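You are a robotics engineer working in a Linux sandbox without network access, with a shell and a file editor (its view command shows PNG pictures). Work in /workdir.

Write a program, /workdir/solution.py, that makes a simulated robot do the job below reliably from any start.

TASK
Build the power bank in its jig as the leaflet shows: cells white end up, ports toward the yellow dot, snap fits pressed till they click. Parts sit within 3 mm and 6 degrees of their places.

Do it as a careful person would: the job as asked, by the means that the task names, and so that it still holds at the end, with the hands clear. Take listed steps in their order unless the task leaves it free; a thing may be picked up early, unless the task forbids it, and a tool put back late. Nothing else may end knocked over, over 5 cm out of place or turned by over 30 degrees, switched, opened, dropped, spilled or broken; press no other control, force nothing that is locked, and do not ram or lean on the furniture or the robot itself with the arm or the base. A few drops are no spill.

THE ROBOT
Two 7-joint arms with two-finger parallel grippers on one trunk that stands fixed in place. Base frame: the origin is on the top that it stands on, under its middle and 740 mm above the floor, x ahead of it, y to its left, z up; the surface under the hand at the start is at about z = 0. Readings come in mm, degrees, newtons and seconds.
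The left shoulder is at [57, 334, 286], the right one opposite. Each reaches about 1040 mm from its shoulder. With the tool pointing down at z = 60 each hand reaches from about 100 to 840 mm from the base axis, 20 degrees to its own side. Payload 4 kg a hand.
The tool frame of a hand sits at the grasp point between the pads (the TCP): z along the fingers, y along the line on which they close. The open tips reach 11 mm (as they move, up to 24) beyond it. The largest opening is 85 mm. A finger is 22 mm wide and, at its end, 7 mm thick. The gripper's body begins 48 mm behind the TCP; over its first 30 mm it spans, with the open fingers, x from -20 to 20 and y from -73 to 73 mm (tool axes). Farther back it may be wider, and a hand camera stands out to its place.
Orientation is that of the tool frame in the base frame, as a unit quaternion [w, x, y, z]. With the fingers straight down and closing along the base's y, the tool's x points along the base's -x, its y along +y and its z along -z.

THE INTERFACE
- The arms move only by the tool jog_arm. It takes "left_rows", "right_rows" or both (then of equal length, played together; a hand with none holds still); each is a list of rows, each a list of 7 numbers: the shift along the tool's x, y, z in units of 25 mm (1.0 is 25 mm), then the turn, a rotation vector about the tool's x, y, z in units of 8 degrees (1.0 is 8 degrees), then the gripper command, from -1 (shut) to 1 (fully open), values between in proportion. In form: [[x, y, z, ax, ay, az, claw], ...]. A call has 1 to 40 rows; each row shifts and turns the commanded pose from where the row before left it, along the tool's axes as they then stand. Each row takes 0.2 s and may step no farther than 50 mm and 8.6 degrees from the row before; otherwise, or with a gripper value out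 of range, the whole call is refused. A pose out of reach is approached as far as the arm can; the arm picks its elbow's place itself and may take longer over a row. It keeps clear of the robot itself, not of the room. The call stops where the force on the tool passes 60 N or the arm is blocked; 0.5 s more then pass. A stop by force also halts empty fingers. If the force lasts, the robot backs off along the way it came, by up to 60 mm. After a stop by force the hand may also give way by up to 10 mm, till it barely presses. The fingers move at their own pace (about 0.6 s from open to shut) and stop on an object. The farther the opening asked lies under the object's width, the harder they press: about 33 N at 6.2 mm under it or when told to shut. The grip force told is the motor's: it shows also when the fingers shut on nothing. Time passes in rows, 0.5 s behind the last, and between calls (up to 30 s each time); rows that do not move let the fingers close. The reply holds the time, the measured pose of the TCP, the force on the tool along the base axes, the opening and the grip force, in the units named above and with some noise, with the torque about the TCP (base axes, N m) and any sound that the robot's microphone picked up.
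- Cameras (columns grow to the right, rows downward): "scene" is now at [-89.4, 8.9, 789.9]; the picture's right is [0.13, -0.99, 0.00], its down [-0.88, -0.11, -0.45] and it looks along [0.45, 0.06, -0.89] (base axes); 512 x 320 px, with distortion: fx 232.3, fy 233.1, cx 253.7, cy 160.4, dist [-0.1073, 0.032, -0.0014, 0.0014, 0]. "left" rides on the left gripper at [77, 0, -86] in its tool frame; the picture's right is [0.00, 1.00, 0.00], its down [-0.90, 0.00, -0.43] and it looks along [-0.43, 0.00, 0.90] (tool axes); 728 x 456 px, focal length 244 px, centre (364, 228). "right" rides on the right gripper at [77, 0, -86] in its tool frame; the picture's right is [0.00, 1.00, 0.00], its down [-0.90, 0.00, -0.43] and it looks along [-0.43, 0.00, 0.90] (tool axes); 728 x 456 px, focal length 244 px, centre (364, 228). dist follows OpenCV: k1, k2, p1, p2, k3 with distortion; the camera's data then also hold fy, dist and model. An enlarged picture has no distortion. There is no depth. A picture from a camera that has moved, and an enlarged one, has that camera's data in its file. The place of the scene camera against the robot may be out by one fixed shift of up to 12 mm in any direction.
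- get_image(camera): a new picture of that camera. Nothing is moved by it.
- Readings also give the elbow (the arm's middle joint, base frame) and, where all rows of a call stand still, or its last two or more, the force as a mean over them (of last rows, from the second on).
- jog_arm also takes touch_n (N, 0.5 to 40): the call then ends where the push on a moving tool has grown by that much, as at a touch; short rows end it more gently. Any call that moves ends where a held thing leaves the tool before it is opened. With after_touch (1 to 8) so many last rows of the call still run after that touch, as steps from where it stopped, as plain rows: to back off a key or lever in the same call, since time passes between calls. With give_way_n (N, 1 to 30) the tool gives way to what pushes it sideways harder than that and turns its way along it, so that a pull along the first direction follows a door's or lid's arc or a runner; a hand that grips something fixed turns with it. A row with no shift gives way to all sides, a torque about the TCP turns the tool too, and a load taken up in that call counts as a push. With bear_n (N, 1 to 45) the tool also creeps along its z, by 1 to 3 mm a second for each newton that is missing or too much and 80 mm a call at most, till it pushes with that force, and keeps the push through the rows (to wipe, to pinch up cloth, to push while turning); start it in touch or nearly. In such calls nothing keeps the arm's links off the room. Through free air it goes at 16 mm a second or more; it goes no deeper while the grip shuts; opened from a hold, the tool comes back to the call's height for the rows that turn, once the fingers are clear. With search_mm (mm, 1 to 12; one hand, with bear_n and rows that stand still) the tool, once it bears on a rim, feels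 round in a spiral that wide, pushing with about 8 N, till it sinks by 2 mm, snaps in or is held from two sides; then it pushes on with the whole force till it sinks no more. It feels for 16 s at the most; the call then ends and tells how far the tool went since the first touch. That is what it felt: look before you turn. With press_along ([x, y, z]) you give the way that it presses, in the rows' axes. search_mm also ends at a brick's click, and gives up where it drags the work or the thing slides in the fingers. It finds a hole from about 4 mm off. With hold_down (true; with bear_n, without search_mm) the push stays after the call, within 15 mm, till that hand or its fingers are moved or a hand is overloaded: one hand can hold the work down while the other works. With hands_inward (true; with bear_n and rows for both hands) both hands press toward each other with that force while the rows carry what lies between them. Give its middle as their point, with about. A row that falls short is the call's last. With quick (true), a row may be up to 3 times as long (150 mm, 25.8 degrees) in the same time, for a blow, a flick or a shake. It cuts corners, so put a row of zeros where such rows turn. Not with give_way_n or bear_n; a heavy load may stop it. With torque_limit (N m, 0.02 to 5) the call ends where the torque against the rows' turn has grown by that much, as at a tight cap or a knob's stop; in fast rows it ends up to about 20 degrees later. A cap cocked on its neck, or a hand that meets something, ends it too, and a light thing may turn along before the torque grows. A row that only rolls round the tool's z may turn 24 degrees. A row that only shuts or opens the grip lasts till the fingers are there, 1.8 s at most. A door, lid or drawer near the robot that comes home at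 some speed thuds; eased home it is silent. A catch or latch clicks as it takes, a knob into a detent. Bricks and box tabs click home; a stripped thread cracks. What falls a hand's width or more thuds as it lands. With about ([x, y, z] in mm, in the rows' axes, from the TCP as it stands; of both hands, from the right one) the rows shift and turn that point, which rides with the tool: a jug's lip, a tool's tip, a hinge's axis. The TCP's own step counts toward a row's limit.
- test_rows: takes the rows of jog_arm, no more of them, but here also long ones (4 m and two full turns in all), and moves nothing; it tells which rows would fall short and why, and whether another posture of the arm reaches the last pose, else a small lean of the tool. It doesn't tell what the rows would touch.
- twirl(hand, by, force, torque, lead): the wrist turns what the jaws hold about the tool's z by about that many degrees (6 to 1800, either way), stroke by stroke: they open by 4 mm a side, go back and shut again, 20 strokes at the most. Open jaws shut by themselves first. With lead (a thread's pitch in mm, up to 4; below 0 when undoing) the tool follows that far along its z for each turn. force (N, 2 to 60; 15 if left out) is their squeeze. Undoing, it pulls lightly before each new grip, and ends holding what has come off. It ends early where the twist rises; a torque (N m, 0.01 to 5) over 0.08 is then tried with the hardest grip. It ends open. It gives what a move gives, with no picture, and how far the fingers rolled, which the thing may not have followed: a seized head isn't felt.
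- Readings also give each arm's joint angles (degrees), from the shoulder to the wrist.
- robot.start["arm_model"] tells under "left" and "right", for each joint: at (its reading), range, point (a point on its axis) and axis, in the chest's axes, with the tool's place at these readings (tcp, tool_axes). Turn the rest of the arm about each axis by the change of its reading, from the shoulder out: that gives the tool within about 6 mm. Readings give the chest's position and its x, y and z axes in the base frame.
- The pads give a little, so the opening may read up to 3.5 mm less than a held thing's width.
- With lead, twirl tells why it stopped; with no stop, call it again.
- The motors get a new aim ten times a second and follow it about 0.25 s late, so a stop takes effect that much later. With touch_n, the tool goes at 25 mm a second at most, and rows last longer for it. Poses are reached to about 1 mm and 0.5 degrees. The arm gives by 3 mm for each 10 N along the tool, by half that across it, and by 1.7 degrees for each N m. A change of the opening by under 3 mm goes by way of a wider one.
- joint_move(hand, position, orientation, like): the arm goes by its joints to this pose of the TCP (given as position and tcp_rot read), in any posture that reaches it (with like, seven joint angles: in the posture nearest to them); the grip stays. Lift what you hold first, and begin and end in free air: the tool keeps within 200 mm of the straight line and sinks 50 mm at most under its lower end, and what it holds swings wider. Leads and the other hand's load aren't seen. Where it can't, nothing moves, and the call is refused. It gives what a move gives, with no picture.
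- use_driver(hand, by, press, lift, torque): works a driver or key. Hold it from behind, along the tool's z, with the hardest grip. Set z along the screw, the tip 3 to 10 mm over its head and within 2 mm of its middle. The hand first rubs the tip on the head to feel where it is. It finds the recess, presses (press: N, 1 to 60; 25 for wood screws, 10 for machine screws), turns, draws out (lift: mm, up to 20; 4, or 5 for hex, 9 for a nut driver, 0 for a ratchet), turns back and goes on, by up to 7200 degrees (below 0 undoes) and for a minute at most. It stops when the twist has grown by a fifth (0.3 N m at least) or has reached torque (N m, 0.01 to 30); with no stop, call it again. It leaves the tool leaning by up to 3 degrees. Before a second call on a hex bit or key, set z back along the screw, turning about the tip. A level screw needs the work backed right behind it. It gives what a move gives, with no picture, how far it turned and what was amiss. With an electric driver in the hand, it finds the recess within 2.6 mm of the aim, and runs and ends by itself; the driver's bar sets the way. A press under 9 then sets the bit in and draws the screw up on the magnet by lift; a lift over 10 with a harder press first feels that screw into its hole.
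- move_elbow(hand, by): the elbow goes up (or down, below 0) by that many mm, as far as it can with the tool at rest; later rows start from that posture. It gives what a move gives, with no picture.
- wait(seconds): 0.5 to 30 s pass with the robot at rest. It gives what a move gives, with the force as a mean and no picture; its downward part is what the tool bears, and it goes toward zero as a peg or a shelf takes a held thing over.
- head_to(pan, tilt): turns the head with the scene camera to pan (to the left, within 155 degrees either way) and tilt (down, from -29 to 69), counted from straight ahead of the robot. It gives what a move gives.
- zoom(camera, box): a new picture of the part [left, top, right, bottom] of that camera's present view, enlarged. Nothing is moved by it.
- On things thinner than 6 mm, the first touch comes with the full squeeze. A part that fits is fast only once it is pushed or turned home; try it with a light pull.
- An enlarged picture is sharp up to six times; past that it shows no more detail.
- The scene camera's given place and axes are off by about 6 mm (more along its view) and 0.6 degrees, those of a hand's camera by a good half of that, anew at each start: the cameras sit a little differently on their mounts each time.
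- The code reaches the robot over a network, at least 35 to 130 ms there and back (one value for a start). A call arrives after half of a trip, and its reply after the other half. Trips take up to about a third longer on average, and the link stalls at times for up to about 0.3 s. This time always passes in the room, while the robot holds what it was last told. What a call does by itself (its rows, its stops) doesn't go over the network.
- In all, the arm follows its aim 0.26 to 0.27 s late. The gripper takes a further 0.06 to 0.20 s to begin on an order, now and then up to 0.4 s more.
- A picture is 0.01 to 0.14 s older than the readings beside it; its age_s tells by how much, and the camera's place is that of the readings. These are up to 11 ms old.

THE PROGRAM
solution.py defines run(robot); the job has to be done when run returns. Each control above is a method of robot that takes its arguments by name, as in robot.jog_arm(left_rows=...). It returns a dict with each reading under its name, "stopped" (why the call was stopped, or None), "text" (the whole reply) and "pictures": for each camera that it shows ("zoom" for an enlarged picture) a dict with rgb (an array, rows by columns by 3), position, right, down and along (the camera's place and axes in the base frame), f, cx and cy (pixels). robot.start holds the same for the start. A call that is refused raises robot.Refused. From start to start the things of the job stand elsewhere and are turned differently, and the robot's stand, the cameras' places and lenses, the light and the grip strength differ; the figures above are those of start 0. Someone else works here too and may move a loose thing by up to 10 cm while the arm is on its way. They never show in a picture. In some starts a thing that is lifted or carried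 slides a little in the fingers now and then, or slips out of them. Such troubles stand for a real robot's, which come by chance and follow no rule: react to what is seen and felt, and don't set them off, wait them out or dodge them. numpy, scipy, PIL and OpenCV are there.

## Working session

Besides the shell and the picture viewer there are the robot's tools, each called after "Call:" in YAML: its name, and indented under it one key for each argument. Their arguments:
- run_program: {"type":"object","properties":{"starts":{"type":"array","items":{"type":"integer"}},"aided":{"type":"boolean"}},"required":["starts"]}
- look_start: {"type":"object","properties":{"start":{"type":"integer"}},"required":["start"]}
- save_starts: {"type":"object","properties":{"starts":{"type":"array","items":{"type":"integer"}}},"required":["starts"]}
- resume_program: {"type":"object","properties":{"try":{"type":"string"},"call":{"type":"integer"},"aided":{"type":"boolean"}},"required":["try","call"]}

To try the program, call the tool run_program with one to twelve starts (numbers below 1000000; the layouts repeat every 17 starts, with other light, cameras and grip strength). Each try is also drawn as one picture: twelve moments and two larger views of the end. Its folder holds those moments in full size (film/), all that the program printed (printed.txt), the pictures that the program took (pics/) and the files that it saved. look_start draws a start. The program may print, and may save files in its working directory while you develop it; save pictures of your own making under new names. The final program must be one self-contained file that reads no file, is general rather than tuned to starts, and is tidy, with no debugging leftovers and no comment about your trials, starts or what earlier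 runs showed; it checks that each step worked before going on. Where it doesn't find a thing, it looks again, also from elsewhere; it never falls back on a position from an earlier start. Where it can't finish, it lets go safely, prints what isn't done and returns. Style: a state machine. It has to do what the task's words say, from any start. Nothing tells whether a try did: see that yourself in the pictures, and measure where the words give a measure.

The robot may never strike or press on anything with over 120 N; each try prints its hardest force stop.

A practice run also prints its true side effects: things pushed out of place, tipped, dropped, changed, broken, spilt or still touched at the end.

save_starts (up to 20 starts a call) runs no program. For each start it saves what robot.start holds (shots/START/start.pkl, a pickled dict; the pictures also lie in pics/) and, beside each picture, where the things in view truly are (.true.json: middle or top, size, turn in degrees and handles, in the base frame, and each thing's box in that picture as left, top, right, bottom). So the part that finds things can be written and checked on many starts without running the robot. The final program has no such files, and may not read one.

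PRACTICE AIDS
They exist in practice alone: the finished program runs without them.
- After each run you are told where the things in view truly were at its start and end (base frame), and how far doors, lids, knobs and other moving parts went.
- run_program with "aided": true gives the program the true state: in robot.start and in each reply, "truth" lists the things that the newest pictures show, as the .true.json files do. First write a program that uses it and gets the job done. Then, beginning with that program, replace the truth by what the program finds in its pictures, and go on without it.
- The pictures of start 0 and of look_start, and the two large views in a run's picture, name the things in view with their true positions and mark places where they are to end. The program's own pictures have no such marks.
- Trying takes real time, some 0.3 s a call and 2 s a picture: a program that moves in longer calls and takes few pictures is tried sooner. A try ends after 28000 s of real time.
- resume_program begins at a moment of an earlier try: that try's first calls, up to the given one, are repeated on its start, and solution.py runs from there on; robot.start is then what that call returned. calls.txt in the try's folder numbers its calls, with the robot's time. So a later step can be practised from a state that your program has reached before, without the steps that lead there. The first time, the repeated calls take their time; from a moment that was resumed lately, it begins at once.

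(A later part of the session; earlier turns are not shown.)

```bash
cd /workdir; wc -l src/*; ls dev; cat src/a_head.py src/b_view.py
```

```text
   101 src/a_head.py
   142 src/b_view.py
   308 src/c_models.py
   142 src/d_fit.py
   321 src/e_find.py
   202 src/f_bench.py
   288 src/g_arm.py
   297 src/h_plan.py
   496 src/i_build.py
  2297 total
a.py
build.sh
cal0.pkl
cal1.pkl
cal1.py
cal10.pkl
cal11.pkl
cal13.pkl
cal14.pkl
cal15.pkl
cal16.pkl
cal2.pkl
cal3.pkl
cal4.pkl
cal5.pkl
cal6.pkl
cal7.pkl
cal8.pkl
cal9.pkl
close_black_cell_holder.pkl
close_bottom_cap.pkl
close_button.pkl
close_cell.pkl
close_charge_board.pkl
close_dust_stopper.pkl
close_red_cell_holder.pkl
close_sleeve.pkl
close_top_cap.pkl
close_torch_lens.pkl
close_torch_reflector.pkl
collect.py
data.py
dims.py
drop.py
dv.py
e1.py
e2.py
e3.py
e4.py
e5.py
e6.py
e7.py
ed.py
ex1.py
exp1.py
fix.py
fix0.py
found0.pkl
found1.pkl
found10.pkl
found11.pkl
found13.pkl
found14.pkl
found15.pkl
found16.pkl
found2.pkl
found3.pkl
found4.pkl
found5.pkl
found6.pkl
found7.pkl
found8.pkl
found9.pkl
h.py
kin.py
layouts.py
lg.sh
lib0.py
lib1.py
log.py
m.py
mech.py
mk.py
mont.py
p.py
plan.py
plans.py
px.pkl
px.py
r.py
sim.py
src_v1
src_v2
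src_v3
t.py
tr.py
u.py
v.py
x.py
x0.py
x1.py
"""Builds the power bank in its jig, step by step as the leaflet shows.

Lengths are in mm, angles in degrees, forces in N.  A pose is a 4 x 4 matrix.
"""
import re
from dataclasses import dataclass, replace
from enum import Enum
from functools import cached_property
from heapq import heappop, heappush
from itertools import count, islice, product
from operator import attrgetter, itemgetter

import cv2
import numpy as np
from scipy import ndimage
from scipy.optimize import least_squares
from scipy.spatial import cKDTree
from scipy.spatial.transform import Rotation


# ------------------------------------------------------------------ geometry

def pose(position=(0, 0, 0), axes=None):
    T = np.eye(4)
    T[:3, 3] = position
    if axes is not None:
        T[:3, :3] = axes
    return T


def shift(x=0.0, y=0.0, z=0.0):
    return pose((x, y, z))


def turn(axis, degrees):
    return twist([0, 0, 0, *(degrees * (axis == name) for name in "xyz")])


def twist(step):
    """The pose of a shift and a rotation vector in degrees."""
    return pose(step[:3], cv2.Rodrigues(np.radians(np.asarray(step[3:], float)))[0])


def inv(T):
    return pose(-T[:3, :3].T @ T[:3, 3], T[:3, :3].T)


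def apply(T, points):
    return np.asarray(points, float) @ T[:3, :3].T + T[:3, 3]


def rotvec(T):
    return Rotation.from_matrix(T[:3, :3]).as_rotvec(degrees=True)


def gap(A, B):
    """Distance and angle between two poses."""
    D = inv(A) @ B
    return np.linalg.norm(D[:3, 3]), np.linalg.norm(rotvec(D))


def blend(A, B, t):
    D = inv(A) @ B
    return A @ twist(t * np.r_[D[:3, 3], rotvec(D)])


def spread(T, steps, frame):
    """T moved by each of many twists, given in frame."""
    steps = np.asarray(steps, float)
    moves = np.tile(np.eye(4), (len(steps), 1, 1))
    moves[:, :3, 3] = steps[:, :3]
    moves[:, :3, :3] = Rotation.from_rotvec(steps[:, 3:], degrees=True).as_matrix()
    return frame @ moves @ (inv(frame) @ T)


def around(span, step):
    """Values from -span to span, zero first."""
    return sorted(np.arange(-span, span + step / 2, step), key=abs)


def heading(vector):
    return np.degrees(np.arctan2(vector[1], vector[0]))


def wrap(degrees):
    return (degrees + 180) % 360 - 180


def flat(x, y, z, yaw):
    return shift(x, y, z) @ turn("z", yaw)


def tool_down(x, y, z, yaw):
    """The tool pointing down, its camera looking toward the heading yaw."""
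    return flat(x, y, z, yaw) @ turn("y", 180)


def tool_yaw(T):
    return heading(T[:3, 1]) - 90


# ------------------------------------------------------------------ pictures

CAMERA_MOUNT = shift(77, 0, -86) @ turn("y", -25.5) @ turn("z", 90)
CAMERA_F, CAMERA_SIZE = 244.1, (728, 456)

# Log colours against the mat's.  Each has a range of brightness, a range of hue
# (red - green, blue - green) from pale to deep, and a spread of hue.
COLOURS = {
    "mat": ((-0.4, 0.25), (0.0, 0.0), (0.01, 0.0), 0.03),
    "shadow": ((-1.2, -0.4), (0.0, -0.01), (0.02, 0.0), 0.03),
    "white": ((0.2, 1.0), (0.10, 0.06), (0.12, 0.08), 0.035),
    "steel": ((-0.5, 0.2), (0.09, 0.04), (0.11, 0.08), 0.03),
    "black": ((-3.0, -0.55), (0.06, 0.07), (0.12, 0.13), 0.04),
    "slate": ((-0.7, -0.1), (0.02, 0.18), (0.02, 0.21), 0.03),
    "purple": ((-1.4, 0.3), (0.11, 0.27), (0.42, 0.95), 0.04),
    "red": ((-1.5, 0.1), (0.62, 0.03), (1.25, 0.05), 0.06),
    "teal": ((-2.2, 0.0), (-0.17, 0.04), (-1.50, 0.12), 0.045),
    "green": ((-1.5, -0.2), (-0.16, -0.09), (-0.90, -0.32), 0.045),
    "yellow": ((-0.7, 0.5), (0.15, -0.33), (0.21, -0.85), 0.04),
    "orange": ((-1.1, 0.1), (0.59, -0.42), (0.76, -0.95), 0.045),
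    "wood": ((-2.2, 0.2), (0.27, -0.18), (0.48, -0.28), 0.05),
}


class View:
    """A picture of a hand's camera, with the pose of the tool when it was taken."""

    def __init__(self, picture, tcp, opening, mount_error, mat_hue=None):
        axes = np.stack([picture["right"], picture["down"], picture["along"]], 1)
        self.tool = pose(tcp, Rotation.from_matrix(axes @ CAMERA_MOUNT[:3, :3].T).as_matrix())
        self.f = picture["f"]
        self.centre = np.array([picture["cx"], picture["cy"]])
        self.rgb = picture["rgb"].astype(np.float32)
        self.size = np.array(self.rgb.shape[1::-1])
        self.mat_hue = mat_hue
        self.hand = hand_prisms(opening)
        self._blurred = {}
        self.remount(mount_error)

    def remount(self, mount_error):
        self.camera = self.tool @ CAMERA_MOUNT @ twist(mount_error)
        self.eye = self.camera[:3, 3]

    def project(self, points):
        local = (points - self.eye) @ self.camera[:3, :3]
        return local[..., :2] / np.maximum(local[..., 2:], 1.0) * self.f + self.centre

    def pixel_size(self, points):
        return (points - self.eye) @ self.camera[:3, 2] / self.f

    def scale_at(self, point):
        return max(float(self.pixel_size(point)), 0.05)

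    def on_level(self, pixels, z):
        """Where the rays through pixels meet the level z."""
        xy = (np.asarray(pixels, float) - self.centre) / self.f
        rays = xy @ self.camera[:3, :2].T + self.camera[:3, 2]
        return self.eye + rays * ((z - self.eye[2]) / np.minimum(rays[..., 2:], -1e-3))

    def inside(self, pixels, margin=1):
        return np.all((pixels > margin) & (pixels < self.size - margin), -1)

    def tone(self, blur):
        """The smoothed picture on a scale that evens out bright and dark edges."""
        if blur not in self._blurred:
            self._blurred[blur] = np.sqrt(cv2.GaussianBlur(self.rgb, (0, 0), blur) + 4)
        return self._blurred[blur]

    def outlines(self, solids, T):
        """The outlines in the picture of convex solids at pose T."""
        pixels = [np.clip(self.project(apply(T, solid.corners)), -2e4, 2e4) for solid in solids]
        return [cv2.convexHull(p.astype(np.float32))[:, 0] for p in pixels]

    def covered(self, solids, T, grow=0.0):
        """The pixels that solids at pose T cover, grown by so many pixels."""
        mask = paint(np.zeros(self.size[::-1], np.uint8), self.outlines(solids, T))
        return cv2.dilate(mask, np.ones((2 * int(grow) + 1,) * 2)) > 0

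    @cached_property
    def hand_mask(self):
        return self.covered(self.hand, self.tool, self.f / 50)

    @cached_property
    def labels(self):
        """For each pixel the nearest of COLOURS."""
        log = np.log(cv2.GaussianBlur(self.rgb, (0, 0), 0.7) + 8)
        light = log.mean(2)
        hue = log[..., [0, 2]] - log[..., 1:2]
        if self.mat_hue is None:
            self.mat_hue = np.median(hue[:self.size[1] // 2].reshape(-1, 2), 0)
        centre = self.mat_hue
        for reach in (0.09, 0.06, 0.05):
            mat = (np.linalg.norm(hue - centre, axis=2) < reach) & (light > 3.8)
            if mat.mean() < 0.03:
                break
            centre = np.median(hue[mat], 0)
        self.mat_hue = centre
        level = np.median(light[mat]) if mat.any() else np.median(light)
        mat &= abs(light - level) < 0.45
        small = [cv2.GaussianBlur(cv2.resize(a.astype(np.float32), None, fx=1 / 8, fy=1 / 8,
                                             interpolation=cv2.INTER_AREA), (0, 0), 6)
                 for a in (mat * (light - level), mat)]
        local = cv2.resize(small[0] / (small[1] + 0.02), tuple(self.size))
        self.light, self.hue = light - level - local, (hue - centre).astype(np.float32)
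        return np.argmin([self._misfit(*colour) for colour in COLOURS.values()], 0).astype(np.uint8)

    def ground_hue(self):
        """The mat's hue as this picture shows it."""
        self.mask("mat")
        return self.mat_hue

    def _misfit(self, brightness, pale, deep, spread):
        a, b = self.hue[..., 0] - pale[0], self.hue[..., 1] - pale[1]
        da, db = deep[0] - pale[0], deep[1] - pale[1]
        t = np.clip((a * da + b * db) / (da * da + db * db), 0, 1)
        off_hue = ((a - t * da) ** 2 + (b - t * db) ** 2) / spread ** 2
        return off_hue + ((self.light - np.clip(self.light, *brightness)) / 0.13) ** 2

    def mask(self, *colours):
        return np.isin(list(COLOURS), colours)[self.labels]

    def shows(self, points, colours):
        """Which points are in view, and which of these have one of the colours."""
        pixels = self.project(points)
        u, v = np.moveaxis(np.clip(pixels, 0, self.size - 1).astype(int), -1, 0)
        seen = self.inside(pixels) & ~self.hand_mask[v, u]
        return seen, seen & self.mask(*colours)[v, u]


def paint(image, polygons):
    for polygon in polygons:
        cv2.fillConvexPoly(image, np.round((polygon - 0.5) * 8).astype(np.int32), 1, shift=3)
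    return image


def sample(image, pixels):
    """Values of an image at an (n, m, 2) array of pixel places."""
    pixels = (pixels - 0.5).astype(np.float32)
    return cv2.remap(image, pixels[..., 0], pixels[..., 1], cv2.INTER_LINEAR,
                     borderMode=cv2.BORDER_REPLICATE)
```

```bash
cd /workdir; cat src/c_models.py
```

```text
# ------------------------------------------------------------------ shapes

class Prism:
    """An upright prism with rounded corners; a hole is only its rims."""

    def __init__(self, length, width, z0, z1, x=0.0, y=0.0, r=0.0, hole=False, rims=(0, 1), bevel=0.0):
        self.z, self.hole, self.rims = (z0, z1), hole, rims
        self.rim_heights = (z0 + bevel, z1 - bevel)
        self.middle, self.half = np.array([x, y]), np.array([length, width]) / 2
        points, normals = [], []
        core = self.half - r
        signs = np.array([(1, 1), (-1, 1), (-1, -1), (1, -1)])
        spacing = 2.5 if length > 40 else 1.2
        for k in range(4):
            for angle in (np.arange(r * 1.3 // 1) + 0.5) / max(r * 1.3 // 1, 1) if r > 1.6 else ():
                normal = np.array([np.cos((k + angle) * np.pi / 2), np.sin((k + angle) * np.pi / 2)])
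                points.append(signs[k] * core + r * normal)
                normals.append(normal)
            a, b = signs[k] * core, signs[(k + 1) % 4] * core
            normal = (signs[k] + signs[(k + 1) % 4]) / 2
            count = int(np.linalg.norm(b - a) / spacing)
            for t in (np.arange(count) + 0.5) / max(count, 1):
                points.append(a + t * (b - a) + r * normal)
                normals.append(normal)
        self.outline = np.reshape(points, (-1, 2)) + self.middle
        self.normals = np.reshape(normals, (-1, 2))
        angles = np.arange(16) * np.pi / 8 if r > 1.6 else np.arange(4) * np.pi / 2
        sides = np.c_[np.cos(angles), np.sin(angles)]
        self.core, self.r = signs * core + self.middle, r
        self.planes = np.r_[np.c_[sides, 0 * angles], [[0, 0, 1], [0, 0, -1]]]
        self.offsets = np.r_[(sides @ self.core.T).max(1) + r, z1 - bevel, -z0 - bevel]
        ring = (self.core[:, None] + r * sides).reshape(-1, 2)
        ring = cv2.convexHull(ring.astype(np.float32))[:, 0] if r > 1.6 else signs * self.half + self.middle
        self.corners = np.array([(*p, z) for z in self.z for p in ring])

    def surface(self):
        """Points on its sides and its top, a few mm apart."""
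        ring = np.r_[self.outline[::2], self.corners[:, :2]]
        heights = np.linspace(*self.z, int((self.z[1] - self.z[0]) / 12) + 2)
        across = [np.linspace(-h, h, int(h / 4) + 3)[1:-1] for h in self.half - 0.3 * self.r]
        inner = list(product(*across)) + self.middle
        return np.array([(*p, z) for z in heights for p in ring] + [(*p, self.z[1]) for p in inner])

    def edges(self, eye):
        """Points and directions of the edges that face the eye."""
        facing = ((eye[:2] - self.outline) * self.normals).sum(1) > 0
        along = np.c_[-self.normals[:, 1], self.normals[:, 0], np.zeros(len(facing))]
        points, directions = [np.zeros((0, 3))], [np.zeros((0, 3))]
        for rim in self.rims:
            seen = (eye[2] > self.z[1] if rim else eye[2] < self.z[0]) | (facing & (not self.hole))
            points.append(np.c_[self.outline, np.full(len(seen), self.rim_heights[rim])][seen])
            directions.append(along[seen])
        heights = np.arange(self.z[0] + 1.5, self.z[1] - 1, 1.5)
        if not self.hole and len(heights):
            for corner in self._tangent_corners(eye):
                points.append(np.c_[np.tile(corner, (len(heights), 1)), heights])
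                directions.append(np.tile([0.0, 0, 1], (len(heights), 1)))
        return np.concatenate(points), np.concatenate(directions)

    def _tangent_corners(self, eye):
        away = self.core - eye[:2]
        distance = np.linalg.norm(away, axis=1)
        if np.all(abs(eye[:2] - self.middle) < self.half + 1):
            return []
        base = heading(self.middle - eye[:2])
        found = []
        for side in (1, -1):
            angles = side * wrap(heading(away.T) - base) + np.degrees(np.arcsin(np.minimum(self.r / distance, 1)))
            k = angles.argmax()
            normal = np.radians(base + side * (angles[k] + 90))
            found.append(self.core[k] + self.r * np.array([np.cos(normal), np.sin(normal)]))
        return found

    def hides(self, points, eye, margin):
        """Which points lie behind the prism, grown by margin, as seen from the eye."""
        start = points @ self.planes.T - self.offsets - margin
        slope = (eye - points) @ self.planes.T
        t = -start / np.where(abs(slope) < 1e-9, 1e-9, slope)
        enter = np.where(slope < -1e-9, t, 0).max(1)
        leave = np.where(slope < -1e-9, 1, t).min(1)
        return np.maximum(enter, 0) < leave


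def disc(diameter, z0, z1, x=0.0, y=0.0, **options):
    return Prism(diameter, diameter, z0, z1, x, y, diameter / 2, **options)


class Easel:
    """A sheet that leans back from its foot at x = 0."""
    hole, width, height, lean, depth = False, 420.0, 265.0, 0.52, 195.0

    def __init__(self):
        section = [(0, 0), (self.lean * self.height, self.height), (self.depth, self.height), (self.depth, 0)]
        self.corners = np.array([(x, y, z) for x, z in section for y in (-self.width / 2, self.width / 2)])

    def surface(self):
        heights, half = np.linspace(0, self.height, 34), self.width / 2
        return np.array([(self.lean * z, y, z) for z in heights for y in np.linspace(-half, half, 36)]
                        + [(x, y, z) for z in heights[::2] for y in (-half, half)
                           for x in np.arange(self.lean * z, self.depth, 14)])


UPRIGHT, OVERTURNED, ON_END = np.eye(4), turn("x", 180), turn("y", 90)
ON_SIDE = turn("x", 90)
ROLLED = (OVERTURNED, ON_SIDE, inv(ON_SIDE))
ON_PEGS = (turn("x", 159), turn("x", -159))


@dataclass(eq=False)
class Kind:
    """A kind of thing.  Its origin is the middle of its underside, x points to the ports."""
    name: str
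    colours: tuple
    prisms: list
    symmetry: int = 180        # the turn after which it looks the same; 0 if it is round
    glossy: bool = False       # whether it may mirror the mat or the light
    spots: tuple = ()          # (x, y, z, colours) on its top or underside: what tells it from a like thing
    tumbled: tuple = ()        # the ways it can lie other than upright
    grip: tuple = ()           # x, height of the finger tips and width where it is held
    press: tuple = ()          # places along x, height and opening of the finger tips that press it, force
    snaps: bool = False
    seat: float = 0.0          # height of its underside over the jig's plate when built in
    entry: float = 0.0         # how far over its seat it first meets what it goes on
    places: tuple = (0.0,)     # where along the jig it belongs

    def __post_init__(self):
        self.solids = [p for p in self.prisms if not p.hole]
        self.corners = np.concatenate([p.corners for p in self.solids])
        self.surface = np.concatenate([p.surface() for p in self.solids])
        self.size = np.ptp(self.corners, axis=0)
        self.middle = np.array([0, 0, self.size[2] / 2])
        self.long, self.small = self.size[0] > 40, self.size.max() < 40

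    def lengthwise(self, T):
        """The direction along which a thing of this kind lies at pose T."""
        return T[:3, 0 if self.long or abs(T[2, 2]) > 0.7 else 2]

    def resembles(self, other):
        return bool(set(self.colours) & set(other.colours))


PITCH = 20.4
POCKETS = tuple(PITCH * (k - 2.5) for k in range(6))
PORTS, SWITCH, LAMP = (42.0, 20.0), -8.0, -40.0
PLATE_TOP = 12.0
GROUND, PALE = ("mat", "shadow"), ("white", "steel")
DARK = ("black", "steel", "mat", "shadow", "green", "slate")

JIG = Kind("jig", ("slate", "steel", "white"), [
    Prism(182, 68, 0, PLATE_TOP, r=3),
    disc(10, PLATE_TOP, PLATE_TOP, 60, 27, hole=True),
    *[disc(6, PLATE_TOP, 12.6, x, y, hole=True) for x in (-84, 84) for y in (-26, 26)],
    *[Prism(10, 40, PLATE_TOP, 17, x, r=1) for x in (-70.5, 70.5)],
    *[Prism(20, 5.5, PLATE_TOP, 16, x, y, r=1) for x in (-55.5, 55.5) for y in (-17.2, 17.2)],
], symmetry=360, spots=((60, 27, PLATE_TOP, ("yellow",)),))

LEAFLET = Kind("leaflet", PALE, [Easel()], symmetry=360)
PILLAR = Kind("pillar of the robot", PALE, [disc(110, 0, 330)], symmetry=0)
PILLARS = ((57, 334), (57, -334), (-15, 0))
CELL_RACK = Kind("cell rack", ("wood", "orange"), [Prism(200, 36, 0, 22, r=3)])
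STOPPER_STAND = Kind("stopper stand", ("wood", "orange"), [Prism(76, 28, 0, 10, r=3)])
BOARD_REST = Kind("board rest", ("slate",), [Prism(106, 28, 0, 3), *[Prism(8, 28, 3, 12, x) for x in (-49, 49)]])

BOTTOM_CAP = Kind("bottom cap", PALE, [
    Prism(130.2, 28.1, 0, 7, r=3), Prism(125.2, 22.9, 7, 10, r=1),
    *[disc(5, 10, 14, x, rims=(0,)) for x in (-41, 41)],
], spots=tuple((x, 0, z, ("white",)) for x in (-20, -8, 8, 20) for z in (0, 10)), tumbled=ON_PEGS + ROLLED,
    grip=(0, 1.5, 28), press=((0,), 10, 0, 24), snaps=True, entry=5)

BLACK_HOLDER = Kind("black cell holder", ("black",), [
    Prism(125, 22.9, 0, 25, r=2), *[disc(19.9, 25, 25, x, hole=True, rims=(1,)) for x in POCKETS],
], tumbled=ROLLED, grip=(0, 3, 22.9), press=((0,), 25, 8, 18), snaps=True, seat=10.2, entry=4)

CELL = Kind("cell", ("purple",), [
    disc(18.3, 0, 65, bevel=1.2), disc(13.2, 65, 65, hole=True, rims=(1,)), disc(7.4, 65, 66, rims=(1,)),
], symmetry=0, spots=tuple((x, y, 65, ("white",)) for x, y in ((5.2, 0), (-5.2, 0), (0, 5.2), (0, -5.2))),
    tumbled=(OVERTURNED, ON_END), grip=(0, 30, 18.3), seat=15, entry=20, places=POCKETS)

RED_HOLDER = Kind("red cell holder", ("red",), [
    Prism(124.5, 23, 0, 14, r=1), *[disc(3.3, 14, 18.5, x, rims=(0,)) for x in (-56, 56)],
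    *[disc(20, 0, 0, x, hole=True, rims=(0,)) for x in POCKETS],
], tumbled=ON_PEGS + ROLLED, grip=(0, 2, 23), press=((0,), 14, 0, 20), seat=71.1, entry=10)

BOARD = Kind("charge board", ("green", "teal"), [
    Prism(121.9, 20.9, 0, 1.6), *[Prism(14.3, 7, 1.6, 13, x) for x in PORTS],
    Prism(8, 8, 1.6, 5.6, SWITCH), Prism(8, 8, 1.6, 5.6, -21, r=1), disc(8, 1.6, 5.6, LAMP),
    *[disc(4.3, 0, 1.6, x, hole=True) for x in (-56, 56)],
], symmetry=360, glossy=True, spots=((LAMP, 0, 5, ("yellow",)),), tumbled=(turn("x", 132), turn("x", -132)),
    grip=(31, 4, 7), press=((20,), 13, 0, 12), snaps=True, seat=85.2, entry=4.5)

REFLECTOR = Kind("torch reflector", PALE + ("black",), [
    disc(14.8, 0, 11), disc(11.5, 11, 11, hole=True, rims=(1,)), disc(8.4, 0, 0, hole=True, rims=(0,)),
], symmetry=0, glossy=True, spots=tuple((x, y, 11, PALE) for x, y in ((6, 0), (-6, 0), (0, 6), (0, -6))),
    tumbled=(OVERTURNED, ON_END),
    grip=(0, 2, 14.8), press=((0,), 11, 0, 10), snaps=True, seat=86.8, entry=4, places=(LAMP,))

SLEEVE = Kind("sleeve", ("teal",), [
    Prism(129.6, 27.7, 0, 92, r=3), Prism(126.4, 24, 0, 92, r=1, hole=True),
], tumbled=(ON_SIDE,), grip=(0, 56, 28), press=((0,), 92, 19, 20), snaps=True, seat=7.2, entry=91)

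TOP_CAP = Kind("top cap", PALE, [
    Prism(129.6, 27.9, 3, 10, r=3.5), Prism(125, 23, 0, 3, r=1),
    *[Prism(12.5, 4.6, 0, 10, x, hole=True) for x in PORTS],
    disc(12.4, 10, 10, SWITCH, hole=True, rims=(1,)), disc(16.4, 10, 10, LAMP, hole=True, rims=(1,)),
], symmetry=360, tumbled=ROLLED,
    spots=tuple((x, y, z, colours) for z in (0, 10) for x, y, colours in
                ((20, 0, DARK), (42, 0, DARK), (LAMP, 0, DARK), (-21, 0, ("white",)), (42, 6, ("white",)))),
    grip=(0, 4, 27.9), press=((6, -50, 50), 10, 0, 24), snaps=True, seat=96.1, entry=3)

LENS = Kind("torch lens", ("yellow",), [disc(15.9, 0, 9, bevel=0.9)], symmetry=0, tumbled=(ON_END,),
            grip=(0, 4.8, 15.9), press=((0,), 9, 0, 12), snaps=True, seat=101.9, entry=4.2, places=(LAMP,))

BUTTON = Kind("button", ("orange",), [disc(11.9, 0, 9, bevel=0.9)], symmetry=0, tumbled=(ON_END,),
              grip=(0, 4.8, 11.9), press=((0,), 9, 0, 12), snaps=True, seat=101.9, entry=4.2, places=(SWITCH,))

STOPPER = Kind("dust stopper", ("black",), [
    Prism(15.8, 9.1, 6, 14, r=1, bevel=0.9), Prism(12, 4.2, 0, 6, r=0.5),
], tumbled=(OVERTURNED, ON_SIDE, ON_END),
    grip=(0, 7, 9.1), press=((0,), 14, 0, 20), snaps=True, seat=100.1, entry=6, places=PORTS)

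LEAFLET_STEPS = (BOTTOM_CAP, BLACK_HOLDER, CELL, RED_HOLDER, BOARD, REFLECTOR, SLEEVE, TOP_CAP,
                 LENS, BUTTON, STOPPER)
LATE_PARTS = LEAFLET_STEPS[3:]
POWER_BANK = Kind("power bank", (), [Prism(130, 28, 0, 106), Prism(100, 16, 106, 114)])
DULL_PARTS = (REFLECTOR, STOPPER)      # a patch of shadow may be taken for one of these
FIXTURES = (CELL_RACK, STOPPER_STAND, BOARD_REST)

# Things that may hide others come first; those that look alike go together.
SEARCH_ORDER = ((CELL_RACK,), (CELL,), (SLEEVE,), (BOARD,), (RED_HOLDER,), (BLACK_HOLDER,), (TOP_CAP, BOTTOM_CAP),
                (STOPPER_STAND,), (BOARD_REST,), (LENS,), (BUTTON,), DULL_PARTS)


@dataclass(eq=False)
class Thing:
    kind: Kind
    pose: np.ndarray
    score: float = 1.0         # how well the pictures bear it out
    examined: bool = False     # whether its pose was measured from close by, or given to it by the hand

    @property
    def middle(self):
        return apply(self.pose, self.kind.middle)

    @property
    def corners(self):
        return apply(self.pose, self.kind.corners)

    @property
    def surface(self):
        return apply(self.pose, self.kind.surface)

    @property
    def level(self):
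        return max(self.corners[:, 2].min(), 0.0)

    @property
    def top(self):
        return self.corners[:, 2].max()

    @property
    def upright(self):
        return self.pose[2, 2] > 0.9

    def distance_to(self, other):
        """The gap between two things as seen from above; a mm or two where one lies over the other."""
        return float(cKDTree(other.surface[:, :2]).query(self.surface[:, :2])[0].min())

    def hidden_share(self, eye, others):
        """The share of it that taller things hide from an eye."""
        corners, hidden = self.corners, False
        for other in others:
            if other.kind is not LEAFLET and other.top > corners[:, 2].max() + 10:
                points, local_eye = apply(inv(other.pose), corners), apply(inv(other.pose), eye)
                hidden = hidden | other.kind.solids[0].hides(points, local_eye, 1.0)
        return float(np.mean(hidden))

    def overlaps(self, other):
        """Whether two sightings are so near that they must be of one thing."""
        reach = 12 if self.upright and other.upright else 0.4 * self.kind.size.max() + 6
        offset = apply(inv(self.pose), other.middle) - self.kind.middle
        if self.kind.long:
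            return abs(offset[0]) < 0.7 * self.kind.size[0] and np.linalg.norm(offset[1:]) < 20
        return np.linalg.norm(offset[:2] if self.upright else offset) < reach


def finger_reach(opening):
    """How far the finger tips stand out past the TCP."""
    return float(np.interp(opening, [0, 9, 17, 25, 35, 42, 64, 85],
                           [23.8, 24.4, 24.4, 24.0, 23.3, 22.1, 17.9, 10.8]))


def hand_boxes(opening):
    """The hand in its tool frame, as rows of x0, x1, y0, y1, z0, z1."""
    tip, y = finger_reach(opening), opening / 2
    finger = [(-11, 11, y, y + 7, tip - 38, tip), (-11, 11, y, y + 14, tip - 42, tip - 6.5),
              (-16, 16, y, y + 20, tip - 46, tip - 35), (-18, 18, y, y + 33, -60, tip - 40),
              (-20, 20, min(y, 12), min(y + 45, 73), -60, tip - 58)]
    body = [(-20, 20, -73, 73, -100, -48), (-40, 40, -42, 42, -220, -98), (-57, -20, -16, 16, -125, -83),
            (60, 101, -15, 15, -130, -82), (30, 82, -48, 48, -180, -134), (-52, 52, -52, 52, -360, -220)]
    return np.array(finger + [(a, b, -d, -c, e, f) for a, b, c, d, e, f in finger] + body, float)


def hand_prisms(opening):
    """What of the hand its own camera sees."""
    return [Prism(b - a, d - c, e, f, (a + b) / 2, (c + d) / 2)
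            for a, b, c, d, e, f in hand_boxes(opening)[:11]]
```

```bash
cd /workdir; cat src/e_find.py
```

```text
# ------------------------------------------------------------------ finding things by outline

def resting(kind, tilt, level=0.0):
    """The pose of a thing turned by tilt that lies on a level, its middle over the origin."""
    T = tilt @ shift(*-kind.middle)
    return shift(z=level - apply(T, kind.corners)[:, 2].min()) @ T


def reversed_pose(kind, T):
    """The thing turned half round about the vertical through its middle."""
    middle = shift(*apply(T, kind.middle))
    return middle @ turn("z", 180) @ inv(middle) @ T


class Evidence:
    """How each pixel of a view speaks for or against a kind of thing.

    A score is 1 where the whole outline has the kind's colours and nothing around it has.
    """
    UNSEEN = 0.4

    def __init__(self, kind, view, taken):
        self.kind, self.view = kind, view
        mask, ground = view.mask(*kind.colours) & ~taken, view.mask(*GROUND) & ~view.hand_mask
        holes, _ = ndimage.label(~mask)
        areas = np.bincount(holes.ravel())
        bare = np.bincount(holes.ravel(), ground.ravel()) > 0.5 * areas
        small = areas * view.pixel_size(view.on_level(view.size / 2, 0)) ** 2 < 450
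        self.own = (mask | (small & (~bare | kind.long))[holes]) & ~view.hand_mask
        blurred_rim = (cv2.dilate(self.own.astype(np.uint8), np.ones((3, 3))) > 0) & ~view.mask("mat")
        merit = np.select([self.own, blurred_rim, ground, taken], [1, 0.7, -0.2 if kind.glossy else -1, self.UNSEEN])
        self.merit = merit.astype(np.float32) - self.UNSEEN

    def _window(self, near, radius, size):
        """The part of the picture around a pixel, no finer than the kind needs."""
        kind = self.kind
        zoom = min(2.0, size / (0.55 if kind.small else 1.6))
        reach = radius + 0.65 * np.linalg.norm(kind.size) / size + 8 / zoom
        corner, side = np.floor(near - reach), int(2 * reach * zoom) + 2
        warp = np.float32(np.c_[zoom * np.eye(2), (0.5 - corner) * zoom - 0.5])
        return corner, zoom, [cv2.warpAffine(image.astype(np.float32), warp, (side, side))
                              for image in (self.merit, self.own)]

    def match(self, rest, near, radius):
        """The score and pose of the best place near a pixel for a thing that lies like rest."""
        kind, view, height = self.kind, self.view, apply(rest, self.kind.middle)[2]
        size = max(float(view.pixel_size(view.on_level(near, height))), 0.02)
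        corner, zoom, (merit, own) = self._window(near, radius, size)
        rim = int(np.clip(4 * zoom / size, 3, 6))
        spill = 1.3 if kind.small else 0.8

        def place(yaw, pixel, radius):
            x, y, _ = view.on_level(pixel, height)
            polygons = [(p - pixel) * zoom for p in view.outlines(kind.solids, flat(x, y, 0, yaw) @ rest)]
            anchor = np.ceil(-np.concatenate(polygons).min(0).clip(max=0)) + rim + 1
            shape = (np.concatenate(polygons).max(0).clip(min=0) + anchor + rim + 2).astype(int)
            low, high = ((pixel - corner + way * radius) * zoom + way + 0.5 for way in (-1, 1))
            low, high = np.clip([low, high + 1], 0, len(own)).astype(int)
            if shape.max() > 2 * len(own) or (high <= low).any():
                return -1.0, yaw, pixel
            fine = paint(np.zeros(4 * shape[::-1], np.uint8), [4 * (p + anchor + 0.5) for p in polygons])
            body = cv2.resize(fine.astype(np.float32), tuple(shape), interpolation=cv2.INTER_AREA)
            ring = cv2.dilate(body, np.ones((2 * rim + 1,) * 2)) - cv2.dilate(body, np.ones((3, 3)))
            options = dict(anchor=tuple(anchor.astype(int)), borderType=cv2.BORDER_CONSTANT)
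            score = (cv2.filter2D(merit, -1, body / body.sum(), **options)
                     - cv2.filter2D(own, -1, spill * ring / ring.sum(), **options))
            _, value, _, at = cv2.minMaxLoc(score[low[1]:high[1], low[0]:high[0]])
            return value + self.UNSEEN, yaw, (low + at + 0.5) / zoom + corner

        round_on_top = not kind.symmetry and abs(rest[2, 2]) > 0.9
        step = 20 if kind.small else 7.5
        yaws = [0] if round_on_top else np.arange(0, 360 if kind is STOPPER else 180, step)
        _, yaw, pixel = max((place(yaw, near, radius) for yaw in yaws), key=itemgetter(0))
        yaws = [0] if round_on_top else yaw + step * np.linspace(-0.8, 0.8, 9)
        score, yaw, pixel = max((place(yaw, pixel, 8 / size) for yaw in yaws), key=itemgetter(0))
        x, y, _ = view.on_level(pixel, height)
        return score, flat(x, y, 0, yaw) @ rest

    def rate(self, thing):
        """The score of a thing just where it is."""
        body = self.view.covered(thing.kind.solids, thing.pose)
        ring = self.view.covered(thing.kind.solids, thing.pose, 2 + 2 / self.view.scale_at(thing.middle)) & ~body
        return self.UNSEEN + self.merit[body].mean() - self.own[ring].mean() if body.any() and ring.any() else 0.0


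def best_thing(kinds, view, taken, near, radius, level):
    """The likeliest thing of these kinds near a pixel.  Upright is tried first."""
    evidence, found = {kind: Evidence(kind, view, taken) for kind in kinds}, []
    for tumbled in (False, True):
        for kind in kinds:
            for tilt in kind.tumbled if tumbled else (UPRIGHT,):
                score, T = evidence[kind].match(resting(kind, tilt, level), near, radius)
                for T in (T, reversed_pose(kind, T))[:1 + bool(kind.spots)]:
                    found.append(Thing(kind, T, score * (0.6 + 0.4 * spot_share(kind, T, view)) - 0.08 * tumbled))
        best = max(found, key=attrgetter("score"))
        if best.score > 0.68:
            break
    return best


def spot_share(kind, T, view):
    """The share of a thing's telltale spots that have their colours; a half if none can be seen."""
    if not kind.spots:
        return 1.0
    height = apply(inv(T), view.eye)[2]
    spots = [spot for spot in kind.spots if (height > spot[2] + 10 if spot[2] else height < -10)]
    if not spots:
        return 0.5
    patch = np.array([(0, 0, 0), (1, 1, 0), (1, -1, 0), (-1, 1, 0), (-1, -1, 0)])
    shaded = {("white",): PALE} if T[2, 2] < 0.7 else {}
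    seen, right = np.sum([view.shows(apply(T, place + patch), shaded.get(colours, colours))
                          for *place, colours in spots], (0, 2))
    return right / seen if seen else 0.5


def patches(mask, view, height, areas, allowed=None):
    """The patches of a mask within a range of areas, largest first, each with its middle and radius."""
    _, index, stats, _ = cv2.connectedComponentsWithStats(mask.astype(np.uint8))
    found = []
    for k in 1 + np.argsort(-stats[1:, 4])[:200]:
        left, top, width, tall, area = stats[k]
        middle = np.array([left + width / 2, top + tall / 2])
        place = view.on_level(middle, height)
        if areas[0] < area * view.pixel_size(place) ** 2 < areas[1] and (allowed is None or allowed(place)):
            found.append((index == k, middle, max(width, tall) / 2))
    return found


def claim(thing, view):
    """The pixels that a thing accounts for.  Other things may lie on the jig and the fixtures."""
    kind, scale = thing.kind, view.scale_at(thing.middle)
    if view.pixel_size(thing.corners).max() <= 0:
        return np.zeros_like(view.hand_mask)
    inside = view.covered(kind.solids, thing.pose, min(2 / scale + 1, 30))
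    if kind is LEAFLET:
        margin = view.covered(kind.solids, thing.pose, min(10 / scale, 40))
        return view.covered(kind.solids, thing.pose) | margin & view.mask(*PALE, "black")
    if kind is JIG:
        return inside & view.mask("slate") | view.covered(kind.prisms[1:], thing.pose, min(5 / scale, 40))
    if kind in FIXTURES:
        return inside & (cv2.dilate(view.mask(*kind.colours).astype(np.uint8), np.ones((5, 5))) > 0)
    return inside


def claims(things, view):
    return np.logical_or.reduce([view.hand_mask] + [claim(thing, view) for thing in things])


def find_things(view, taken, allowed, groups, level):
    """The things that a view shows at allowed places outside the taken pixels, if they lie on that level."""
    found = []
    thin = np.ones((int(np.clip(2.5 / view.scale_at(view.on_level(view.size / 2, level)), 2, 12)),) * 2, np.uint8)
    for kinds in groups:
        kind = kinds[0]
        short, medium, long = np.sort(kind.size)
        areas = (0.15 * long * short, (9 if long > 40 else 3.5) * long * medium)
        height = level + kind.middle[2]
        seeds = cv2.morphologyEx((view.mask(*kind.colours) & ~taken).astype(np.uint8), cv2.MORPH_OPEN, thin)
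        queue = patches(seeds, view, height, areas, allowed)[:12]
        while queue:
            patch, middle, radius = queue.pop(0)
            if (patch & ~taken).sum() < 0.3 * patch.sum():
                continue
            thing = best_thing(kinds, view, taken, middle, radius, level)
            pixels = claim(thing, view)
            if thing.score > 0.5 and (pixels & patch & ~taken).sum() > 0.15 * patch.sum():
                found.append(thing)
                taken = taken | pixels
                if kind in (CELL, REFLECTOR):
                    queue += patches(patch & ~taken, view, height, areas, allowed)
    return found


def bare_share(thing, view):
    """The share of a thing's outline where the view shows the bare ground; None if it is not in view."""
    if view.shows(thing.surface[::3], ())[0].mean() < 0.35:
        return None
    inside = view.covered(thing.kind.solids, thing.pose) & ~view.hand_mask
    return (inside & view.mask(*GROUND)).sum() / max(inside.sum(), 1)


def find_jig(view):
    """The jig's rough pose in a view as a thing, or None."""
    evidence = Evidence(JIG, view, ~view.mask(*JIG.colours, *GROUND, "black") | view.hand_mask)
    x, y, z, colours = JIG.spots[0]
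    near_dot = [(x + dx, y + dy, z) for dx, dy in product(around(6, 2), repeat=2)]
    found = []
    for _, middle, radius in patches(view.mask("slate") & ~view.hand_mask, view, 10, (1500, 20000),
                                     lambda place: np.linalg.norm(place) < 900)[:5]:
        score, T = evidence.match(UPRIGHT, middle, 1.5 * radius)
        for T in (T, reversed_pose(JIG, T)):
            if score > 0.7 and view.shows(apply(T, near_dot), colours)[1].mean() > 0.1:
                found.append(Thing(JIG, T, score))
    return max(found, key=attrgetter("score"), default=None)


def find_leaflet(views, jig):
    """The leaflet that stands behind the jig, by the pale margin along its foot and sides."""
    easel = LEAFLET.solids[0]
    along, heights = np.linspace(-0.47, 0.47, 16) * easel.width, np.linspace(10, 110, 8)

    def border(inset):
        foot = [(easel.lean * inset, y, inset) if inset > 0 else (inset, y, 0) for y in along]
        return np.array(foot + [(easel.lean * z, side * (easel.width / 2 - inset), z)
                                for z in heights for side in (1, -1)])

    best, score = shift(*jig[:2, 3] + (180, 0)), 0.0
    for steps in ((around(100, 5), around(150, 10), around(8, 2)), (around(6, 2), around(10, 2), around(2, 0.5))):
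        poses = spread(best, [(x, y, 0, 0, 0, yaw) for x, y, yaw in product(*steps)], best)
        seen, right = 20.0, 0.0
        for points, colours in ((border(5), PALE), (border(-6), GROUND)):
            world = np.einsum("kij,nj->kni", poses[:, :3, :3], points) + poses[:, None, :3, 3]
            for view in views:
                counts = np.sum(view.shows(world, colours), 2)
                seen, right = seen + counts[0], right + counts[1]
        best, score = poses[(right / seen).argmax()], (right / seen).max()
    return Thing(LEAFLET, best, score)


# ------------------------------------------------------------------ measuring from close by

def measure(thing, views, others, fallen=False):
    """The thing with its pose as views from two places show it.  One that has fallen may lie any way up."""
    kind = thing.kind
    near = [other for other in others if other.kind not in (LEAFLET, PILLAR) and thing.distance_to(other) < 80]
    views = sorted(views, key=lambda view: -round(thing.hidden_share(view.eye, near) * 3))
    view = views[-1]
    cover = [(other.kind.solids, other.pose) for other in near if other.top > thing.top + 3 or kind is CELL]
    propped = any(thing.distance_to(other) < 3 for other in near)
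    masking = [other for other in near if other.top > thing.top + 3 or other.kind in FIXTURES
               or other.top > thing.level + 3 and kind.resembles(other.kind)]
    evidence = Evidence(kind, view, claims([other for other in masking if other.score > 0.7], view))

    def fitted(guess):
        fit = fit_resting(kind, guess, views, cover, propped)
        found = Thing(kind, fit.pose, examined=True)
        spots = max(spot_share(kind, fit.pose, view) for view in views)
        found.score = (fit.support + evidence.rate(found)) / 2 * (0.5 + 0.5 * spots)
        return found

    def merit(found):
        as_known = thing.examined and not thing.upright and found.pose[:3, 2] @ thing.pose[:3, 2] > 0.7
        return found.score + 0.05 * found.upright + 0.15 * as_known

    found = [fitted(thing.pose)]
    for tilt in (UPRIGHT, *kind.tumbled):
        _, T = evidence.match(resting(kind, tilt, thing.level), view.project(thing.middle),
                              10 / view.scale_at(thing.middle))
        two_ways = kind.symmetry == 360 or not kind.long and abs(T[2, 2]) < 0.9
        found += [fitted(T) for T in (T, reversed_pose(kind, T))[:1 + two_ways]]
        best = max(found, key=merit)
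        if best.upright and not fallen and best.score > (0.8 if kind is STOPPER else 0.65):
            break
    return best


def fit_resting(kind, T, views, cover, propped):
    """Fits a thing that lies on the mat or, if another is near enough to prop it, higher up or aslant."""
    def heights(T):
        return apply(T, kind.corners)[:, 2]

    spin = 4 if kind.symmetry or abs(T[2, 2]) < 0.9 else 0
    slope = 12 if kind.long else 24 if kind is CELL and spin else 0
    frame = flat(*apply(T, kind.middle), heading(kind.lengthwise(T)))
    sight = apply(inv(frame), views[-1].eye)
    rises = [rise for rise in around(24, 1.5) if heights(T).min() + rise > -3]
    steps = [(*(sight * rise / sight[2] + (along, 0, 0)), 0, pitch, 0) for rise, along, pitch
             in product(rises, around(min(slope, 4), 2), around(slope, 2))]
    poses = spread(T, steps, frame)
    merit = sum(scan_edges(kind, poses, view, 0.7, cover) for view in views)
    aloft = fit_edges(kind, poses[merit.argmax()], views, (3, 3, 3, 4 * kind.long, slope / 3, spin), cover=cover)

    up = np.round(T[2, :3]) if abs(T[2, :3]).max() > 0.95 else T[2, :3]
    tilt = Rotation.align_vectors([0, 0, 1], T[:3, :3] @ up)[0].as_rotvec(degrees=True)
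    level = spread(T, [(0, 0, 0, *tilt)], shift(*frame[:3, 3]))[0]
    level = spread(level, [(*sight * -heights(level).min() / sight[2], 0, 0, 0)], frame)[0]
    on_mat = fit_edges(kind, level, views, (3, 3, 0, 0, 0, spin), cover=cover)
    raised = heights(aloft.pose).mean() - heights(on_mat.pose).mean() > 1.5
    return aloft if raised and aloft.support > on_mat.support + (0 if propped else 0.25) else on_mat


def shows_seated(thing, view, built):
    """Whether a view shows a thing just where it should be among the built ones, the right way up."""
    cover = [(other.kind.solids, other.pose) for other in built]
    fit = fit_edges(thing.kind, thing.pose, [view], (1.5, 1.5, 0, 0, 0, 0), cover=cover)
    return fit.support > 0.85 and gap(fit.pose, thing.pose)[0] < 2.5 and spot_share(thing.kind, fit.pose, view) > 0.75


def bite(kind, held):
    """How far a held thing can slide before it leaves the fingers."""
    return float(np.clip(finger_reach(kind.grip[2]) - apply(held, kind.corners)[:, 2].min(), 0, 38))


def squared(kind, held):
    """The poses into which the fingers may roll a long thing that they took aslant."""
    roll = np.degrees(np.arctan2(held[1, 2], held[1, 1])) % 90
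    return [held @ shift(*kind.middle) @ turn("x", by) @ shift(*-kind.middle)
            for by in (roll, roll - 90) if 5 < abs(by) < 50]


def measure_held(kind, held, view):
    """The fit of a thing between the fingers, in which it may have slid or swung; its pose is the tool's frame.

    A small thing shows too little of its distance to tell a slide from a shift across, so it is given one or the other.
    """
    pads, start = view.tool @ shift(z=16), view.tool @ held
    big, spin = not kind.small, 0.5 if kind.symmetry else 0
    best = fit_edges(kind, start, [view], (1.5, 0.5, 1.5 * big, 0, 2 * big, spin), pads)
    merit = best.support + 0.06 - 0.06 * kind.small * max(gap(start, best.pose)[0] - 1.2, 0)
    slides = sorted(np.arange(-30 if big else -8, bite(kind, held)), key=abs)
    for across, swings in ((around(2 * big, 1), [0]), (around(12 * big, 1.5), around(15, 2.5))):
        poses = spread(start, [(x, 0, z, 0, swing, 0) for x, z, swing in product(across, slides, swings)], pads)
        for k in np.argsort(-scan_edges(kind, poses, view, 0.6))[:6:3]:
            slid = fit_edges(kind, poses[k], [view], (1.5 * big, 0.5, 1.5, 0, 2, spin), pads)
            moved = inv(pads) @ slid.pose @ inv(start) @ pads
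            value = slid.support - 0.012 * abs(rotvec(moved)[1]) - 0.008 * abs(moved[0, 3])
            if value > merit:
                best, merit = slid, value
    return Fit(inv(view.tool) @ best.pose, best.support, best.count)
```

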